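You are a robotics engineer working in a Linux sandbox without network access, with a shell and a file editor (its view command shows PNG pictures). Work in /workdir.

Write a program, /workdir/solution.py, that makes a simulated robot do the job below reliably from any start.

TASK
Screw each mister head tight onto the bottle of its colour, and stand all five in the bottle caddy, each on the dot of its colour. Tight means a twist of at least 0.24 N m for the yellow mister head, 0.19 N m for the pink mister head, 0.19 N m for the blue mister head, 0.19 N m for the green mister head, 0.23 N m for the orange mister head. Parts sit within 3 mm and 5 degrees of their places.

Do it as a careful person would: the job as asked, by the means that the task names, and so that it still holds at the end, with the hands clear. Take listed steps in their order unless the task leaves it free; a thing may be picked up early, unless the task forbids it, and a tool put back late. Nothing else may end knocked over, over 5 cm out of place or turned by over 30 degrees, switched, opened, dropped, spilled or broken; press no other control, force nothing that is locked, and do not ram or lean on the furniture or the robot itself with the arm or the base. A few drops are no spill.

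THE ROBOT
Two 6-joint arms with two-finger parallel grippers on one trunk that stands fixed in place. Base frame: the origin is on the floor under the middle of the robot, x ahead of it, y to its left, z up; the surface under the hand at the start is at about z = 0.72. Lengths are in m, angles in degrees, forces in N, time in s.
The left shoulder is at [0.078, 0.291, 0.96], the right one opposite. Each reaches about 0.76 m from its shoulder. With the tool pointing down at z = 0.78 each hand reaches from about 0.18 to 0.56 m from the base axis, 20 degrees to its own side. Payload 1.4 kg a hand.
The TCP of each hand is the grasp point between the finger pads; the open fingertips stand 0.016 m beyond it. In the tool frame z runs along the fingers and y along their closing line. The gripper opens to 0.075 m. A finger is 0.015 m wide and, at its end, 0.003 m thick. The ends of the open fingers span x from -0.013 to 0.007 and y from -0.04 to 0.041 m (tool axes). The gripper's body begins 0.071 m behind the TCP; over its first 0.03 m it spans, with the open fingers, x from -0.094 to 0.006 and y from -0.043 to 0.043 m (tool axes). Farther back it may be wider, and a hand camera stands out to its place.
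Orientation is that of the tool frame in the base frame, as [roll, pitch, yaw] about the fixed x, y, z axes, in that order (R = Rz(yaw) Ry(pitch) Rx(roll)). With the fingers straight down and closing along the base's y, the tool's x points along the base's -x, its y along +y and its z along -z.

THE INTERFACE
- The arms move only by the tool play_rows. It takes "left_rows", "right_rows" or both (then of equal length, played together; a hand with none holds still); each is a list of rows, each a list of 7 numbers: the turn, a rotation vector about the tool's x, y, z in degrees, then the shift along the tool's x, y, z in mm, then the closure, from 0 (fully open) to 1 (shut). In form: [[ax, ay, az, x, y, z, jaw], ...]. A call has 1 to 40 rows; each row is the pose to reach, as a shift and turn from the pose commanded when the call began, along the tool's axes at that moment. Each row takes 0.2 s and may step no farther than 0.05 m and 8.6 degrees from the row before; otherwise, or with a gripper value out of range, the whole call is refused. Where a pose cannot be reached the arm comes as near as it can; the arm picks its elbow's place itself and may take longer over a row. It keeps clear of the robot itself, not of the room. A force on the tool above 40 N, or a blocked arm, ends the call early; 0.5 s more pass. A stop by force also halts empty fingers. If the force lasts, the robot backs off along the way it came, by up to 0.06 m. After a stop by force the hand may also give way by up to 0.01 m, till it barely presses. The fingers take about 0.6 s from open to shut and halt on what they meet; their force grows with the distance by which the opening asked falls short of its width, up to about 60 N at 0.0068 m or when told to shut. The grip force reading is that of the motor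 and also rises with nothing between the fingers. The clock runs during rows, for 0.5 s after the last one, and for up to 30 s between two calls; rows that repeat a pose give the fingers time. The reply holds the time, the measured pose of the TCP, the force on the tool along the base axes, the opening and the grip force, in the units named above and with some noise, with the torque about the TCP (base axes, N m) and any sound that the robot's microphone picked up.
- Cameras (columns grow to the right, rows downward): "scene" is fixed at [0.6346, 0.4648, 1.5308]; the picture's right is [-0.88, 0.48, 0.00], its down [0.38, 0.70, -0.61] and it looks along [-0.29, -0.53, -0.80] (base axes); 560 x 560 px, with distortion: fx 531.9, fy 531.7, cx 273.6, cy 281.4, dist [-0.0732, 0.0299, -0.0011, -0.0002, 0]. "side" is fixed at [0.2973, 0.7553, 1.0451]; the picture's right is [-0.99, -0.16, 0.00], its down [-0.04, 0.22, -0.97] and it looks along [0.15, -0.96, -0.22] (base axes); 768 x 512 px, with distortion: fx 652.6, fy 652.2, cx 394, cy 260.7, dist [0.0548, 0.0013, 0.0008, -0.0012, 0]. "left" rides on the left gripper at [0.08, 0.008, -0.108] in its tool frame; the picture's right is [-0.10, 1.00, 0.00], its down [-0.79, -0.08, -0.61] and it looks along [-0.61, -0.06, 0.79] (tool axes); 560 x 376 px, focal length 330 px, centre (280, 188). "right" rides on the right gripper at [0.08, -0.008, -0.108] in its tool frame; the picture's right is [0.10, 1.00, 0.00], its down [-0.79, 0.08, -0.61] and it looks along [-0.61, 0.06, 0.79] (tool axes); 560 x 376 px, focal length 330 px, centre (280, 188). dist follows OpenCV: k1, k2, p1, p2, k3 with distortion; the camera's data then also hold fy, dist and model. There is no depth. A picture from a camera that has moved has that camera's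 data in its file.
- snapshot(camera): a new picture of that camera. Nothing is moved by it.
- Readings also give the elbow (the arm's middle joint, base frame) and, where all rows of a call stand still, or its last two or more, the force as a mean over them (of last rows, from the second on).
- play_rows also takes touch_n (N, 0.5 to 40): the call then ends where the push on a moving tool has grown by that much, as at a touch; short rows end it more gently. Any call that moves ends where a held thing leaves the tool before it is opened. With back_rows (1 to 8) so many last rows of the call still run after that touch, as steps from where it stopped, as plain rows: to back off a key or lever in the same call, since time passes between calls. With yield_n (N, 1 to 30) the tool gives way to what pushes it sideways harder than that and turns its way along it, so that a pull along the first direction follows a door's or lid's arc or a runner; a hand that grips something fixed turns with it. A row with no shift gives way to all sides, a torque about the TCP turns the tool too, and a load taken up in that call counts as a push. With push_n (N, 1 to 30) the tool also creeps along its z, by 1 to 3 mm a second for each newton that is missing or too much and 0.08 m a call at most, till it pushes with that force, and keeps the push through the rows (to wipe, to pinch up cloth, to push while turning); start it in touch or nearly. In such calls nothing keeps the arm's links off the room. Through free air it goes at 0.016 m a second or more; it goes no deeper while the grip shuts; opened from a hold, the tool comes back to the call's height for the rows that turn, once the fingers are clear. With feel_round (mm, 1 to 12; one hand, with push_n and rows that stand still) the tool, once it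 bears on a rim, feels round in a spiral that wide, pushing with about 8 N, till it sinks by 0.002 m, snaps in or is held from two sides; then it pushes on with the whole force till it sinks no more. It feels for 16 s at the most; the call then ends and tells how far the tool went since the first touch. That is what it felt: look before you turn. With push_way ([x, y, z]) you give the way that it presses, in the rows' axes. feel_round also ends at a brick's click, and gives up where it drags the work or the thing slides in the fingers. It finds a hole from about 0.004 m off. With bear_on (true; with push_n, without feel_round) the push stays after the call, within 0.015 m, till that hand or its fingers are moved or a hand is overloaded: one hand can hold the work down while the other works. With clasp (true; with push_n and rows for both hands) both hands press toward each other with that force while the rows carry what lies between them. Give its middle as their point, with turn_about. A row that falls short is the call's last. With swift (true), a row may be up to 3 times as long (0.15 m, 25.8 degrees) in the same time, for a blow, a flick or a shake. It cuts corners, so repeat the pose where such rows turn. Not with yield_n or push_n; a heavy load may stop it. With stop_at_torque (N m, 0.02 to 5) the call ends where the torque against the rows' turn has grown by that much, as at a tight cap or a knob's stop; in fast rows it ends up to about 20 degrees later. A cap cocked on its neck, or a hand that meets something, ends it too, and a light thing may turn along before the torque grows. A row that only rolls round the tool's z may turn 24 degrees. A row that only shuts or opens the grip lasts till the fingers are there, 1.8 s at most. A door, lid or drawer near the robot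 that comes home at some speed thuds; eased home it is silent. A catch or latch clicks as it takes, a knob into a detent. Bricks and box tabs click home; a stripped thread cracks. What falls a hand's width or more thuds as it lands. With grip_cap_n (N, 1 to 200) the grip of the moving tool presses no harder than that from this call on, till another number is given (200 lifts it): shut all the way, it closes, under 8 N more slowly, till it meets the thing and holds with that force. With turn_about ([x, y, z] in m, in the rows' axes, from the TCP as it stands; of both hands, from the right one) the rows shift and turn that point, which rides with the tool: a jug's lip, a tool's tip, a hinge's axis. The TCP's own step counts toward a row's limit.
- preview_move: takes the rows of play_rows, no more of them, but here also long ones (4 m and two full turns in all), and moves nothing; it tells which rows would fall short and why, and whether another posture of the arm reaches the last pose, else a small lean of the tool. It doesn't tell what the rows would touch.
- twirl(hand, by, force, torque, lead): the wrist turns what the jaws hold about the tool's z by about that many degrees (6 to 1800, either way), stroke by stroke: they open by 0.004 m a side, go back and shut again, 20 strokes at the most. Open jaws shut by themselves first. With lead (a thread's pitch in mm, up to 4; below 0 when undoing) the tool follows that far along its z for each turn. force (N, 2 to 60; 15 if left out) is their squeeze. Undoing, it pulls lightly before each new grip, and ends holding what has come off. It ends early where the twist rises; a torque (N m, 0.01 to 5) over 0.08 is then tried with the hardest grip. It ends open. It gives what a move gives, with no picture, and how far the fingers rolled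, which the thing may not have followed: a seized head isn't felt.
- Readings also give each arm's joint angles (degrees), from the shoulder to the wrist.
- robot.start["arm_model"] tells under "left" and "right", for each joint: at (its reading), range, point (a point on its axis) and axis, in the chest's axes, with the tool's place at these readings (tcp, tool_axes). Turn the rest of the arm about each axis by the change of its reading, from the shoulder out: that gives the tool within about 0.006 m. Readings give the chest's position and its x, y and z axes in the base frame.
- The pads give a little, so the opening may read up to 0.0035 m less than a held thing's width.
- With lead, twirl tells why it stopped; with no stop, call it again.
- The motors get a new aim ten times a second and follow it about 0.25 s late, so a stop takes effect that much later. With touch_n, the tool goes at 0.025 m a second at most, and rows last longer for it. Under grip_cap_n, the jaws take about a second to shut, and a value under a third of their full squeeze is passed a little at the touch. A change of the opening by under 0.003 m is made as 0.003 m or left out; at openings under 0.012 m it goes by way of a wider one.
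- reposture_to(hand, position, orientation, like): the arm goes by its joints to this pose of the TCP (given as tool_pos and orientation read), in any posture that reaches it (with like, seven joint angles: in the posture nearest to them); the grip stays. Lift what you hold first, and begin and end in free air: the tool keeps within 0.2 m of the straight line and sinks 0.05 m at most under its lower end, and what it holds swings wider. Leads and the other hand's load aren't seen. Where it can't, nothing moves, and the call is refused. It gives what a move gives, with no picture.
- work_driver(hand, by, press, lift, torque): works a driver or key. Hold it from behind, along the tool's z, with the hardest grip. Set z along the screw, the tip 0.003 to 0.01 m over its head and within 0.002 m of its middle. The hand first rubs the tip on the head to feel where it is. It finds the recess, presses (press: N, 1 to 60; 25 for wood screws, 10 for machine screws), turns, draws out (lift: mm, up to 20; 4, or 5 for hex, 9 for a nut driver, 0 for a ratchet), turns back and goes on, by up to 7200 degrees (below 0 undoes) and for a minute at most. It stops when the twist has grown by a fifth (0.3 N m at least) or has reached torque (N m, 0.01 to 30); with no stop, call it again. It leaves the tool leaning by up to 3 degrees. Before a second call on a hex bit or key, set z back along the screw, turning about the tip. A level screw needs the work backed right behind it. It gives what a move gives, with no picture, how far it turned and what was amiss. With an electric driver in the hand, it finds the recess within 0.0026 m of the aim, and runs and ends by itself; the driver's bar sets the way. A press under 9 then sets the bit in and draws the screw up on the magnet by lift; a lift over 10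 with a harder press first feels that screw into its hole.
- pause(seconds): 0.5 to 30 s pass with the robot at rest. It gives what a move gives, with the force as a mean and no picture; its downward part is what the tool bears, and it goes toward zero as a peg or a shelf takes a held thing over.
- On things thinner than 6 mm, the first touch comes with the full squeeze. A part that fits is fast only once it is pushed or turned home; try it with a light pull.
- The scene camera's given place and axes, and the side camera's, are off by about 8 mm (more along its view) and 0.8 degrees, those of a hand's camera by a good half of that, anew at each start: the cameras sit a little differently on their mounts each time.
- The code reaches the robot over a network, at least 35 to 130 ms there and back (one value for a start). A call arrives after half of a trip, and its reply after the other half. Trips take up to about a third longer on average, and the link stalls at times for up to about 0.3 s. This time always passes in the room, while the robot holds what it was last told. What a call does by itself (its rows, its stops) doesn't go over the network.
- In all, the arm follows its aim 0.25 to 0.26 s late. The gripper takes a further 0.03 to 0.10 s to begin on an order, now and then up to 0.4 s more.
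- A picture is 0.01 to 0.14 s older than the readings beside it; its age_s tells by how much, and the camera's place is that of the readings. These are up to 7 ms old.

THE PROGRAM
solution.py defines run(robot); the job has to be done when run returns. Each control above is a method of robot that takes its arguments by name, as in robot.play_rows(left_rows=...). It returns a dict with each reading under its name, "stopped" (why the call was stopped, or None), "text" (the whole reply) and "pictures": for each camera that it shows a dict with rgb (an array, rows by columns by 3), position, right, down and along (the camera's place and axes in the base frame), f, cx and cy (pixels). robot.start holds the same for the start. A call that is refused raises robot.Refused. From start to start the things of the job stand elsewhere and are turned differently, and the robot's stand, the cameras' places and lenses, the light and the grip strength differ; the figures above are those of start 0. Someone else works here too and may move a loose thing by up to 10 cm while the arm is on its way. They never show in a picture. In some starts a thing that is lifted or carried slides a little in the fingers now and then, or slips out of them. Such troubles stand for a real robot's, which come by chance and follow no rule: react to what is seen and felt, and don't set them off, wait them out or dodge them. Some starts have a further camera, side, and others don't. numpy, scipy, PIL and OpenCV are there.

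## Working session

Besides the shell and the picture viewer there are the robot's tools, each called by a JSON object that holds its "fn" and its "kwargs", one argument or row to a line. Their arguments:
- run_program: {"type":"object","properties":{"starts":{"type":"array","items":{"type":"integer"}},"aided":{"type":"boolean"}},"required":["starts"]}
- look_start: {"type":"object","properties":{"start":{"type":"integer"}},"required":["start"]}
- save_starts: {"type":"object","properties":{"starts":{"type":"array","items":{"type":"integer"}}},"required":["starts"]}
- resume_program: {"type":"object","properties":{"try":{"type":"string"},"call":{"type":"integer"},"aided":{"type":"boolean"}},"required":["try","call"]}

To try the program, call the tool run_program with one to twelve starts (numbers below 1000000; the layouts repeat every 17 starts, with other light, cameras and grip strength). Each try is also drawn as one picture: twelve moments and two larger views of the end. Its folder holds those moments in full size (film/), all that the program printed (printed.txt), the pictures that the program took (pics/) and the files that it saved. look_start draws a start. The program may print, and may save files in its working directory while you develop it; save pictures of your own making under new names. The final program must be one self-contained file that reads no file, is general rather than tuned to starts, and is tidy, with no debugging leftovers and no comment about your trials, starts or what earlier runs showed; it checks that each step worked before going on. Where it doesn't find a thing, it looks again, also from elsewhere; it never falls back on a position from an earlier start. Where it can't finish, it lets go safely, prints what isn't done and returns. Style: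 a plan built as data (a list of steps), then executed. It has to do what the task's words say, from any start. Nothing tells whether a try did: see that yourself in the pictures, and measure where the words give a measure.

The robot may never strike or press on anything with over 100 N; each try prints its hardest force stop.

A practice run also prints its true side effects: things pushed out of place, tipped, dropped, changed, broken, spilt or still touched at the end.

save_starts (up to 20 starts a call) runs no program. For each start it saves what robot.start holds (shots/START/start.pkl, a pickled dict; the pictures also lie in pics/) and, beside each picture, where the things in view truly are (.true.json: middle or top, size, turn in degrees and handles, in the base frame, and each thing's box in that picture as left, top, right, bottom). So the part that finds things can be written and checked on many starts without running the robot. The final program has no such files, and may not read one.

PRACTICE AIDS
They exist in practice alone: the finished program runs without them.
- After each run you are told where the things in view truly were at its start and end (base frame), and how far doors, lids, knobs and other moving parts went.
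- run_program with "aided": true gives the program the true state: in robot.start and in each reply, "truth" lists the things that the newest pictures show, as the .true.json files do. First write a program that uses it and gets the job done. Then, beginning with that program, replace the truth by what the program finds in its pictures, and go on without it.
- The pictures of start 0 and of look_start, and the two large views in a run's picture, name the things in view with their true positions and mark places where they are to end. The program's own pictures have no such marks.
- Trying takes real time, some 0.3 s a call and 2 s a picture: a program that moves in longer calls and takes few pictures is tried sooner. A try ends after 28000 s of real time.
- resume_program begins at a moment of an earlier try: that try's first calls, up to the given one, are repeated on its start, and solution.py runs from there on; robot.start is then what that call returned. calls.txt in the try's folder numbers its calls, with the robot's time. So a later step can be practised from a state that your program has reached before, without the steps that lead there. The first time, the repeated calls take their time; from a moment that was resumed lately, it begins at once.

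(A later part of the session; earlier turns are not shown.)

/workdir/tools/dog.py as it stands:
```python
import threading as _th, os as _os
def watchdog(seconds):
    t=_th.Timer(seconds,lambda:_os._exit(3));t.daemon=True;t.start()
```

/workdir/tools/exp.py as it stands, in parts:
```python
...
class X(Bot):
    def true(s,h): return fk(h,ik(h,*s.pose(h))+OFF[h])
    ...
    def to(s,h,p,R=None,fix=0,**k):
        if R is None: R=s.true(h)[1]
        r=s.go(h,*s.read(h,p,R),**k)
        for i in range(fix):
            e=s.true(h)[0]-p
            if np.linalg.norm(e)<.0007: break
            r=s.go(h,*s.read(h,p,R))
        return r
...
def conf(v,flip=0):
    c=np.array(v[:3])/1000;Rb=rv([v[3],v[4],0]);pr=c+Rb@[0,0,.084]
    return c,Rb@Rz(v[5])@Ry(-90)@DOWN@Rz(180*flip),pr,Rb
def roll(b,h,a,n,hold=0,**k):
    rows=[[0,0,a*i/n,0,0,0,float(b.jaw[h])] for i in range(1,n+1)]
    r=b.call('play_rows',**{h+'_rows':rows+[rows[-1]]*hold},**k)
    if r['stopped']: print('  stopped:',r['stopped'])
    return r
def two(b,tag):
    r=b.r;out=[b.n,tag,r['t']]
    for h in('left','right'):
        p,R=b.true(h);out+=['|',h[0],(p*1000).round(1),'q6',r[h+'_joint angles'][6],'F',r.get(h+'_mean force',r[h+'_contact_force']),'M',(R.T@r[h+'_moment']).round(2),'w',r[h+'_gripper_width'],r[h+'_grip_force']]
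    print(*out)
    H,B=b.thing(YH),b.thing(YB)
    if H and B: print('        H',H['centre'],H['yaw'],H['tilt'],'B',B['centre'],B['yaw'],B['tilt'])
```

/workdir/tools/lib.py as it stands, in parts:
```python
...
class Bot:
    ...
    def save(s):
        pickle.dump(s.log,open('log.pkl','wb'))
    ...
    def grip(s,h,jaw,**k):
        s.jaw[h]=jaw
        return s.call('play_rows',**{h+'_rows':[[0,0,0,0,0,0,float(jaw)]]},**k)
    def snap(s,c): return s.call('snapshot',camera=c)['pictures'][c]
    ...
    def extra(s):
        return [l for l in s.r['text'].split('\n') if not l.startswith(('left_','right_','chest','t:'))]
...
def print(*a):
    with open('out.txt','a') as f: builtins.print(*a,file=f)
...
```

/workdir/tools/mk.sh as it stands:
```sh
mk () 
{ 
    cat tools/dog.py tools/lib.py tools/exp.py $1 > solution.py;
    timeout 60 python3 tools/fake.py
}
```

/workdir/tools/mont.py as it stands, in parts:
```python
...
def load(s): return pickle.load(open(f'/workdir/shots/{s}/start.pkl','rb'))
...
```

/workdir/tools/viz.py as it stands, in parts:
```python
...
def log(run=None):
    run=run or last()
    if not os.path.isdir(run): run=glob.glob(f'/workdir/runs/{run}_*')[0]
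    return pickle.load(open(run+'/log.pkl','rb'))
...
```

```bash
cd /workdir; grep -v "joints allow" runs/010_start0/out.txt
```

```text
2 turn 84.8 | l [390.2 -55.9 971.1] q6 -60.8 F [-0.97, 0.69, -0.15] M [ 0.02 -0.02  0.29] w 0.0554 59.0 | r [ 343.   -94.  1026.6] q6 56.9 F [1.65, 0.2, 0.83] M [ 0.14  0.14 -0.03] w 0.0182 59.8
        H [0.357, -0.061, 0.992] -34.0 46 B [0.381, -0.055, 0.978] -9.0 46
3 turn 86.3 | l [387.8 -55.7 969.8] q6 -60.9 F [-0.17, 1.77, 0.22] M [ 0.44 -0.29  0.24] w 0.0554 58.8 | r [ 340.9  -94.4 1025.1] q6 59.3 F [0.12, -0.58, -0.18] M [-0.04  0.29 -0.44] w 0.0182 60.0
        H [0.355, -0.06, 0.991] -35.0 46 B [0.379, -0.055, 0.976] -10.0 46
4 turn 87.7 | l [386.4 -56.3 970.2] q6 -60.8 F [-0.18, 2.45, 0.54] M [ 0.2  -0.32  0.1 ] w 0.0554 58.8 | r [ 340.5  -94.3 1025.5] q6 65.0 F [0.21, -1.82, -0.77] M [-0.06  0.21 -0.18] w 0.0182 59.8
        H [0.355, -0.059, 0.993] -40.0 46 B [0.378, -0.055, 0.977] -10.0 46
5 turn 89.0 | l [386.7 -56.5 970.7] q6 -60.8 F [0.01, 1.97, 0.75] M [ 0.15 -0.29  0.1 ] w 0.0554 58.5 | r [ 341.3  -94.  1025.7] q6 70.0 F [0.5, -1.49, -0.52] M [-0.01  0.17 -0.15] w 0.0182 60.2
        H [0.356, -0.058, 0.994] -43.0 46 B [0.379, -0.055, 0.978] -10.0 46
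6 turn 90.4 | l [386.4 -56.5 970.6] q6 -60.9 F [0.06, 2.49, 0.55] M [ 0.23 -0.38  0.27] w 0.0554 58.4 | r [ 340.3  -93.9 1025.4] q6 74.1 F [-0.21, -2.31, -0.91] M [ 0.09  0.32 -0.32] w 0.0182 59.8
        H [0.356, -0.058, 0.994] -46.0 46 B [0.378, -0.055, 0.977] -10.0 46
7 turn 91.8 | l [387.4 -56.7 971.5] q6 -60.7 F [-0.05, 1.66, 0.66] M [ 0.03 -0.13  0.18] w 0.0554 58.6 | r [ 341.7  -94.1 1025.9] q6 80.4 F [0.38, -1.09, -0.69] M [0.1  0.15 0.  ] w 0.0182 60.8
        H [0.358, -0.057, 0.996] -51.0 46 B [0.38, -0.055, 0.978] -9.0 46
8 turn 93.2 | l [388.2 -56.5 971.9] q6 -60.7 F [-0.56, 1.02, 0.37] M [ 0.01 -0.11  0.08] w 0.0554 58.1 | r [ 341.5  -94.  1026. ] q6 85.9 F [0.75, -0.29, -0.4] M [ 0.09  0.07 -0.06] w 0.0182 60.4
        H [0.36, -0.057, 0.997] -55.0 46 B [0.381, -0.055, 0.979] -9.0 46
9 turn 94.6 | l [388.2 -56.5 972. ] q6 -60.7 F [-0.98, 0.72, -0.02] M [ 0.03 -0.07  0.16] w 0.0554 58.4 | r [ 341.4  -94.6 1025.8] q6 90.7 F [1.24, 0.06, -0.27] M [ 0.15  0.05 -0.04] w 0.0182 60.1
        H [0.36, -0.057, 0.998] -58.0 46 B [0.38, -0.055, 0.979] -9.0 46
10 turn 96.0 | l [388.5 -56.6 972.2] q6 -60.6 F [-0.24, 1.14, 0.46] M [ 0.15 -0.03  0.03] w 0.0554 58.8 | r [ 341.2  -93.7 1026.1] q6 95.2 F [0.1, -0.48, -1.1] M [ 0.1   0.01 -0.16] w 0.0182 59.9
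        H [0.361, -0.056, 0.999] -62.0 46 B [0.381, -0.056, 0.979] -9.0 46
11 turn 97.4 | l [388.4 -56.7 972.2] q6 -60.5 F [-0.03, 0.86, 0.57] M [ 0.15 -0.12  0.01] w 0.0554 59.2 | r [ 340.9  -94.7 1026. ] q6 99.7 F [-0.2, -0.13, -0.77] M [ 0.08  0.01 -0.21] w 0.0182 59.9
        H [0.361, -0.057, 1.0] -65.0 46 B [0.38, -0.056, 0.979] -9.0 46
12 turn 98.8 | l [388.5 -56.5 972.1] q6 -60.6 F [-0.37, 0.42, 0.64] M [ 0.24 -0.    0.11] w 0.0554 59.0 | r [ 340.9  -94.8 1025.6] q6 104.6 F [0.24, -0.2, -0.62] M [ 0.18 -0.04 -0.28] w 0.0182 59.9
        H [0.362, -0.056, 1.0] -69.0 46 B [0.38, -0.056, 0.979] -9.0 46
13 turn 100.2 | l [388.2 -56.  971.3] q6 -60.5 F [0.0, 0.7, 0.42] M [ 0.28 -0.01  0.13] w 0.0554 59.0 | r [ 340.5  -94.3 1024.7] q6 109.3 F [0.72, -0.18, 0.07] M [ 0.18 -0.03 -0.36] w 0.0182 59.8
        H [0.363, -0.056, 1.0] -72.0 46 B [0.38, -0.055, 0.978] -9.0 46
14 turn 101.6 | l [387.8 -56.  971.2] q6 -60.6 F [-0.11, 0.54, 0.53] M [ 0.39 -0.06  0.12] w 0.0554 58.4 | r [ 339.6  -94.  1024.5] q6 114.5 F [1.02, -0.61, -0.35] M [ 0.18 -0.02 -0.38] w 0.0182 60.2
        H [0.363, -0.056, 1.001] -76.0 46 B [0.379, -0.055, 0.978] -10.0 46
16 end 101.6 | l [387.8 -56.  971.2] q6 -60.6 F [-0.11, 0.54, 0.53] M [ 0.39 -0.06  0.12] w 0.0554 58.4 | r [ 339.6  -94.  1024.5] q6 114.5 F [1.02, -0.61, -0.35] M [ 0.18 -0.02 -0.38] w 0.0182 60.2
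        H [0.363, -0.056, 1.001] -76.0 46 B [0.379, -0.055, 0.978] -10.0 46
```

```bash
cd /workdir; tail -4 runs/010_start0/calls.txt; cat > e8.py <<'EOF'
def run(robot):
    watchdog(400);b=X(robot);b.jaw['right']=1;b.jaw['left']=1
    b.grip('left',0);two(b,'open')
    v=[388,-54,970,31,-35,-94,36.];c,RL,pr,Rb=conf(v)
    b.to('left',c-Rb[:,2]*.018,RL,fix=1)
    roll(b,'right',-140,8);b.to('right',pr,fix=1);two(b,'back')
    b.grip('left',1,grip_cap_n=200);b.snap('left');two(b,'grip')
    for i in range(26):
        r=roll(b,'right',5,1,hold=3);two(b,'turn')
        print('      ',*[e for e in b.extra() if 'joints allow' not in e])
        if r['right_joint angles'][6]>114: break
    b.snap('left');b.snap('scene');two(b,'end')
    b.save()
EOF
. tools/mk.sh; mk e8.py
```

```text
85 100.2 s play_rows
86 101.6 s play_rows
87 101.7 s snapshot
88 101.8 s snapshot
calls 34
```

{"fn": "resume_program", "kwargs": {
  "try": "010_start0",
  "call": 88,
  "aided": true
}}

```text
start 0: the program ran to its end; ended at 146 s after 36 calls; force stops 0; side effects: mi yellow is still touched; mi yellow head is still touched; picture: runs/011_start0/film.png
truly, at the start (base frame, m): bottle caddy middle [0.396, 0.046, 0.74], turned -99.0 degrees; yellow mister bottle middle [0.342, 0.258, 0.766], turned -99.0 degrees; pink mister bottle middle [0.544, 0.097, 0.766], turned -114.0 degrees; blue mister bottle middle [0.257, 0.256, 0.766], turned -94.0 degrees; green mister bottle middle [0.544, 0.228, 0.766], turned -100.0 degrees; orange mister bottle middle [0.428, 0.247, 0.766], turned -102.0 degrees; yellow mister head middle [0.435, -0.18, 0.794], turned -90.0 degrees; pink mister head middle [0.31, -0.132, 0.794], turned 90.0 degrees; blue mister head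 middle [0.478, -0.133, 0.794], turned 90.0 degrees; green mister head middle [0.351, -0.179, 0.794], turned -90.0 degrees; orange mister head middle [0.394, -0.133, 0.794], turned 90.0 degrees; screen cloth middle [0.501, -0.467, 0.741], its own corners [[0.494, -0.351, 0.721], [0.483, -0.453, 0.721], [0.431, -0.604, 0.721], [0.548, -0.413, 0.747]], 26% lying open; battery pack middle [0.418, 0.407, 0.736], turned -90.0 degrees; white arcade button middle [0.513, 0.385, 0.734], turned -90.0 degrees; drip stand middle [0.394, -0.156, 0.768], turned -90.0 degrees; blue arcade button middle [0.483, 0.445, 0.734], turned -90.0 degrees
truly, at the end (base frame, m): bottle caddy middle [0.396, 0.046, 0.74], turned -99.0 degrees; yellow mister bottle middle [0.361, -0.042, 0.981], turned 34.0 degrees; pink mister bottle middle [0.544, 0.097, 0.766], turned -114.0 degrees; blue mister bottle middle [0.257, 0.256, 0.766], turned -94.0 degrees; green mister bottle middle [0.544, 0.228, 0.766], turned -100.0 degrees; orange mister bottle middle [0.428, 0.247, 0.766], turned -102.0 degrees; yellow mister head middle [0.341, -0.046, 0.999], turned -49.0 degrees; pink mister head middle [0.31, -0.132, 0.794], turned 90.0 degrees; blue mister head middle [0.478, -0.133, 0.794], turned 90.0 degrees; green mister head middle [0.351, -0.179, 0.794], turned -90.0 degrees; orange mister head middle [0.394, -0.133, 0.794], turned 90.0 degrees; drip stand middle [0.394, -0.156, 0.768], turned -90.0 degrees; mister leaflet middle [0.717, 0.058, 0.853], turned -93.0 degrees
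```

```bash
cd /workdir; grep -v '^ *$' runs/011_start0/out.txt | awk '/^        H/{printf "%s\n",$0; next}{printf "%s",$0}' | sed 's/\[[-0-9. ]*\] q6/q6/g; s/ F \[[^]]*\]//g; s/H \[[^]]*\]/H/; s/B \[[^]]*\]/B/'
```

```text
1 open 102.8 | l q6 -60.2 M [-0.02 -0.01  0.04] w 0.0749 0.0 | r q6 117.0 M [ 0.05 -0.02  0.02] w 0.0182 60.1        H -78.0 46 B -12.0 46
6 back 108.2 | l q6 -62.1 M [-0.03 -0.   -0.03] w 0.0749 0.1 | r q6 -13.9 M [-0.01  0.02 -0.  ] w 0.0182 59.8        H 56.0 47 B 136.0 47
8 grip 109.7 | l q6 -62.5 M [0.01 0.05 0.  ] w 0.0531 60.2 | r q6 -14.0 M [-0.02  0.09 -0.01] w 0.0182 59.9        H 56.0 47 B 136.0 47
9 turn 111.2 | l q6 -62.2 M [ 0.35  0.   -0.05] w 0.0531 59.7 | r q6 -12.3 M [-0.05  0.04 -0.38] w 0.0182 60.5        H 54.0 47 B 136.0 47
10 turn 112.5 | l q6 -61.9 M [ 0.54 -0.07 -0.16] w 0.0531 60.3 | r q6 -8.7 M [-0.04  0.01 -0.55] w 0.0182 59.5        H 48.0 47 B 136.0 47
11 turn 113.9 | l q6 -62.3 M [ 0.59 -0.04 -0.05] w 0.0525 55.1 | r q6 -4.9 M [-0.09  0.06 -0.63] w 0.0182 60.0        H 41.0 47 B 133.0 47
12 turn 115.3 | l q6 -62.0 M [ 1.13 -0.07 -0.19] w 0.0521 55.2 | r q6 -3.5 M [-0.11  0.01 -1.19] w 0.0182 60.5        H 40.0 47 B 133.0 47
13 turn 116.7 | l q6 -61.7 M [ 1.56  0.16 -0.26] w 0.0521 54.2 | r q6 -0.9 M [-0.04  0.09 -1.6 ] w 0.0182 59.7        H 37.0 46 B 132.0 46
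14 turn 118.1 | l q6 -61.1 M [ 1.94  0.37 -0.43] w 0.0521 54.6 | r q6 1.5 M [ 0.05  0.18 -1.94] w 0.0185 60.4        H 34.0 46 B 132.0 46
15 turn 119.5 | l q6 -60.8 M [ 2.14  0.44 -0.49] w 0.0521 55.2 | r q6 5.0 M [ 0.11  0.24 -2.16] w 0.0195 60.4        H 33.0 45 B 131.0 45
16 turn 120.9 | l q6 -60.4 M [ 1.9   0.35 -0.56] w 0.0531 59.4 | r q6 10.9 M [ 0.05  0.08 -1.92] w 0.0201 61.0        H 27.0 45 B 128.0 45
17 turn 122.3 | l q6 -60.6 M [ 1.5   0.14 -0.45] w 0.0538 59.7 | r q6 18.1 M [-0.1   0.03 -1.42] w 0.0201 59.9        H 16.0 46 B 122.0 46
18 turn 123.7 | l q6 -61.3 M [ 0.7   0.01 -0.2 ] w 0.0528 58.7 | r q6 26.5 M [-0.15  0.06 -0.63] w 0.0201 60.5        H 5.0 47 B 115.0 47
19 turn 125.1 | l q6 -61.5 M [ 1.09  0.16 -0.34] w 0.0521 54.1 | r q6 29.4 M [-0.14  0.08 -1.09] w 0.0198 60.2        H 1.0 47 B 113.0 47
20 turn 126.5 | l q6 -61.2 M [ 1.51  0.15 -0.33] w 0.0521 53.5 | r q6 30.8 M [-0.12  0.08 -1.52] w 0.0198 60.1        H -1.0 47 B 112.0 47
21 turn 127.8 | l q6 -60.7 M [ 1.8   0.34 -0.36] w 0.0521 53.3 | r q6 33.3 M [-0.01  0.16 -1.81] w 0.0198 60.0        H -4.0 47 B 109.0 47
22 turn 129.2 | l q6 -60.6 M [ 1.9   0.32 -0.48] w 0.0528 57.5 | r q6 37.2 M [-0.07  0.11 -1.89] w 0.0198 60.3        H -8.0 48 B 106.0 48
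23 turn 130.6 | l q6 -60.7 M [ 1.68  0.23 -0.43] w 0.0535 59.6 | r q6 43.1 M [-0.13  0.17 -1.63] w 0.0198 59.4        H -13.0 48 B 100.0 48
24 turn 132.0 | l q6 -61.2 M [ 1.35  0.11 -0.42] w 0.0531 59.9 | r q6 49.8 M [-0.15  0.14 -1.28] w 0.0198 60.2        H -19.0 48 B 93.0 48
25 turn 133.4 | l q6 -61.5 M [ 0.94 -0.05 -0.16] w 0.0521 52.9 | r q6 56.6 M [-0.05  0.21 -0.94] w 0.0195 60.0        H -26.0 48 B 82.0 48
26 turn 134.8 | l q6 -61.7 M [ 1.41  0.06 -0.18] w 0.0518 52.8 | r q6 58.7 M [-0.02  0.2  -1.35] w 0.0195 60.0        H -27.0 48 B 80.0 48
27 turn 136.2 | l q6 -61.3 M [ 1.74  0.21 -0.38] w 0.0521 52.8 | r q6 60.8 M [-0.04  0.12 -1.74] w 0.0195 60.1        H -29.0 48 B 77.0 48
28 turn 137.6 | l q6 -61.2 M [ 2.09  0.25 -0.42] w 0.0521 54.5 | r q6 64.0 M [ 0.05  0.16 -2.1 ] w 0.0198 60.1        H -31.0 48 B 74.0 48
29 turn 139.0 | l q6 -61.1 M [ 2.14  0.3  -0.4 ] w 0.0521 54.7 | r q6 68.2 M [ 0.12  0.09 -2.13] w 0.0211 60.1        H -31.0 47 B 73.0 47
30 turn 140.3 | l q6 -61.2 M [ 2.15  0.23 -0.39] w 0.0521 54.7 | r q6 72.8 M [ 0.1   0.12 -2.19] w 0.0228 59.4        H -31.0 47 B 72.0 47
31 turn 141.8 | l q6 -61.0 M [ 1.83  0.3  -0.37] w 0.0531 59.0 | r q6 79.9 M [ 0.14  0.13 -1.8 ] w 0.0238 59.9        H -35.0 47 B 66.0 47
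32 turn 143.2 | l q6 -61.3 M [ 1.45  0.12 -0.26] w 0.0535 60.2 | r q6 87.2 M [ 0.08  0.2  -1.36] w 0.0238 59.9        H -40.0 48 B 55.0 48
33 turn 144.5 | l q6 -61.7 M [ 1.43 -0.09 -0.14] w 0.0531 58.6 | r q6 92.4 M [ 0.15  0.31 -1.41] w 0.0238 60.0        H -43.0 48 B 47.0 48
34 turn 145.9 | l q6 -62.1 M [ 1.5   0.09 -0.22] w 0.0515 59.4 | r q6 97.4 M [ 0.12  0.11 -1.48] w 0.0218 60.1        H -49.0 48 B 34.0 48
36 end 145.9 | l q6 -62.1 M [ 1.5   0.09 -0.22] w 0.0515 59.4 | r q6 97.4 M [ 0.12  0.11 -1.48] w 0.0218 60.1        H -49.0 48 B 34.0 48
```

```bash
cd /workdir; grep -ci "crack\|sound\|heard" runs/011_start0/out.txt; python3 - <<'EOF'
import pickle,json,glob,numpy as np
np.set_printoptions(precision=3,suppress=True,linewidth=200)
import sys; sys.path.insert(0,'tools')
from viz import log
from builtins import print
print(set(l for e in log('011') if 'text' in e['reply'] for l in e['reply']['text'].split('\n') if not l.startswith(('left','right','chest','t:'))))
for s in range(17):
    st=pickle.load(open(f'shots/{s}/start.pkl','rb'));T={}
    for f in glob.glob(f'shots/{s}/pics/*.true.json'):
        for t in json.load(open(f))['things']: T[t['name']]=t
    g=lambda n:(np.array(T[n]['centre'][:2])*1000).round().astype(int).tolist() if n in T else None
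    print(s,st['chest position'],st['left_tool_pos'],st['right_tool_pos'],'cad',g('bottle caddy'),T['bottle caddy']['yaw'],T['bottle caddy']['centre'][2],'stand',g('drip stand'),T['drip stand']['yaw'] if 'drip stand' in T else None)
    print('    B',[g(c+' mister bottle') for c in('yellow','pink','blue','green','orange')],'H',[g(c+' mister head') for c in('yellow','pink','blue')])
print([k for k in st])
EOF
cat e2.py | head -50
```

```text
0
{'taken'}
0 [-0.0001, -0.0001, 0.9601] [0.2953, 0.1554, 0.9715] [0.2606, -0.465, 0.9977] cad [396, 46] -99.0 0.74 stand [394, -156] -90.0
    B [[342, 258], [544, 97], [257, 256], [544, 228], [428, 247]] H [[435, -180], [310, -132], [478, -133]]
1 [-0.0001, -0.0001, 0.96] [0.2563, 0.4672, 0.9687] [0.2656, -0.4579, 0.97] cad [438, 45] -89.0 0.74 stand None None
    B [[342, 258], [570, 211], [263, 213], [487, 258], [414, 208]] H [[487, -189], [354, -168], [519, -135]]
2 [0.0, 0.0001, 0.9599] [0.3141, 0.1179, 0.9711] [0.2588, -0.467, 1.0022] cad [381, 44] -99.0 0.74 stand [449, -162] -80.0
    B [[342, 258], [574, 98], [257, 232], [548, 183], [413, 207]] H [[495, -178], [363, -153], [528, -125]]
3 [0.0001, -0.0001, 0.96] [0.2588, 0.4652, 1.013] [0.2643, -0.4605, 0.9695] cad [390, 32] -68.0 0.74 stand None None
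    B [[342, 258], [574, 240], [258, 233], [487, 258], [414, 208]] H [[521, -203], [398, -148], [566, -159]]
4 [0.0002, 0.0001, 0.96] [0.2978, 0.151, 0.9712] [0.3035, -0.14, 0.9715] cad [395, 40] -98.0 0.74 stand [368, -167] -97.0
    B [[342, 258], [561, 144], [263, 247], [494, 237], [414, 208]] H [[407, -195], [288, -133], [455, -154]]
5 [0.0001, -0.0001, 0.9601] [0.2572, 0.4682, 0.9699] [0.2666, -0.4577, 0.9708] cad [375, 46] -92.0 0.74 stand None None
    B [[340, 253], [525, 153], [260, 233], [508, 259], [413, 235]] H [[529, -170], [400, -130], [568, -121]]
6 [0.0, 0.0, 0.96] [0.2588, 0.4644, 0.9981] [0.2615, -0.457, 1.0059] cad [479, 45] -94.0 0.74 stand None None
    B [[442, 233], [657, 97], [354, 240], [591, 269], [515, 204]] H [[484, -168], [355, -130], [523, -119]]
7 [-0.0, 0.0001, 0.9599] [0.2616, 0.4593, 1.0243] [0.348, -0.1888, 0.9711] cad [403, 51] -88.0 0.74 stand [410, -164] -81.0
    B [[342, 258], [596, 111], [264, 208], [502, 209], [414, 208]] H [[455, -181], [323, -154], [489, -129]]
8 [-0.0001, -0.0001, 0.9599] [0.2963, 0.1534, 0.9715] [0.2595, -0.4608, 1.0231] cad [389, 40] -87.0 0.74 stand [464, -154] -91.0
    B [[342, 258], [524, 118], [260, 233], [507, 232], [422, 225]] H [[505, -178], [380, -128], [548, -132]]
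9 [-0.0001, 0.0, 0.9601] [0.2594, 0.0843, 1.0216] [0.3067, -0.1325, 0.9714] cad [407, 36] -79.0 0.74 stand [383, -161] -86.0
    B [[343, 239], [567, 146], [257, 222], [573, 235], [427, 243]] H [[426, -182], [297, -143], [465, -132]]
10 [-0.0, 0.0, 0.9597] [0.2961, 0.1536, 1.0304] [0.2631, -0.461, 0.97] cad [390, 41] -79.0 0.74 stand [491, -167] -95.0
    B [[342, 258], [559, 175], [263, 212], [524, 260], [443, 221]] H [[531, -194], [409, -136], [577, -151]]
11 [-0.0001, -0.0001, 0.96] [0.2554, 0.4684, 0.9697] [0.3123, -0.1184, 0.9715] cad [429, 47] -84.0 0.74 stand [408, -162] -99.0
    B [[342, 258], [573, 234], [253, 242], [488, 254], [414, 208]] H [[446, -192], [328, -127], [494, -152]]
12 [0.0001, -0.0002, 0.9601] [0.3106, 0.1227, 0.9945] [0.2682, -0.4525, 0.971] cad [406, 53] -88.0 0.74 stand [424, -157] -83.0
    B [[340, 254], [576, 226], [263, 205], [488, 251], [414, 208]] H [[469, -175], [338, -145], [504, -124]]
13 [0.0001, -0.0001, 0.9601] [0.2539, 0.099, 1.0277] [0.2587, -0.4653, 0.9703] cad [387, 37] -92.0 0.74 stand [480, -177] -83.0
    B [[342, 258], [558, 131], [265, 230], [538, 238], [447, 239]] H [[525, -194], [394, -164], [560, -143]]
14 [0.0001, -0.0001, 0.96] [0.3021, 0.1414, 0.9714] [0.2598, -0.4658, 0.9704] cad [396, 38] -86.0 0.74 stand [441, -168] -95.0
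    B [[342, 258], [550, 111], [250, 224], [497, 264], [412, 234]] H [[480, -195], [359, -138], [526, -151]]
15 [0.0, -0.0001, 0.9601] [0.2633, 0.4605, 0.9705] [0.317, -0.1047, 0.9718] cad [440, 32] -91.0 0.74 stand [386, -168] -86.0
    B [[342, 258], [558, 142], [264, 264], [543, 226], [436, 206]] H [[429, -189], [301, -150], [468, -139]]
16 [0.0, 0.0, 0.96] [0.2563, 0.4628, 1.0188] [0.301, -0.1445, 0.9712] cad [463, 32] -86.0 0.74 stand [330, -160] -93.0
    B [[342, 258], [564, 192], [258, 219], [487, 258], [414, 208]] H [[371, -185], [247, -133], [415, -141]]
['stopped', 'text', 't', 'left_tool_pos', 'left_orientation', 'left_contact_force', 'left_moment', 'left_gripper_width', 'left_grip_force', 'left_joint angles', 'left_elbow', 'right_tool_pos', 'right_orientation', 'right_contact_force', 'right_moment', 'right_gripper_width', 'right_grip_force', 'right_joint angles', 'right_elbow', 'chest position', 'chest axes', 'pictures', 'arm_model']
def run(robot):
    watchdog(400);b=Bot(robot)
    b.go('right',[.28,-.35,1.0],look(0))
    b.go('left',[.28,.40,1.0],look(0))
    rng=np.random.default_rng(1)
    for h in('right','left'):
        s=sgn(h)
        poses=[]
        tg=[[.31,-.14,.82],[.35,-.18,.82],[.435,-.18,.82],[.478,-.14,.82],[.39,.04,.74]] if h=='right' else [[.342,.258,.77],[.428,.247,.77],[.544,.228,.77],[.39,.04,.74],[.39,.06,.74]]
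        for it in range(6000):
            if len(poses)>=20: break
            R=look(rng.uniform(-130,130) ,rng.uniform(-35,35),rng.uniform(-15,15))
            tgt=np.array(tg[len(poses)%5])
            along=R@np.array([-.61+rng.uniform(0,.4),0,.79]);along/=np.linalg.norm(along);cam=tgt-along*(rng.uniform(.16,.25) if tgt[2]>.75 else rng.uniform(.24,.32));p=cam-R@[.08,0,-.108]
            H=HANDPTS@R.T+p
            if H[:,2].min()>(.885 if h=='right' else .845) and H[:,0].max()<.58 and H[:,0].min()>.17 and margin(h,p,R)>8: poses.append((p,R))
        poses.sort(key=lambda x:ik(h,*x)[5])
        for p,R in poses:
            p0,R0=b.pose(h)
            if np.linalg.norm(logR(R0.T@R))>25: b.go(h,(p+p0)/2+[0,0,.03],R0@rv(logR(R0.T@R)/2))
            b.go(h,p,R,hold=3);b.st(h)
            b.snap(h)
        b.go(h,b.pose(h)[0]+[0,0,.04])
        b.go(h,[.28,s*.4,1.0],look(0))
    b.snap('scene');b.snap('side')
    b.save()
```

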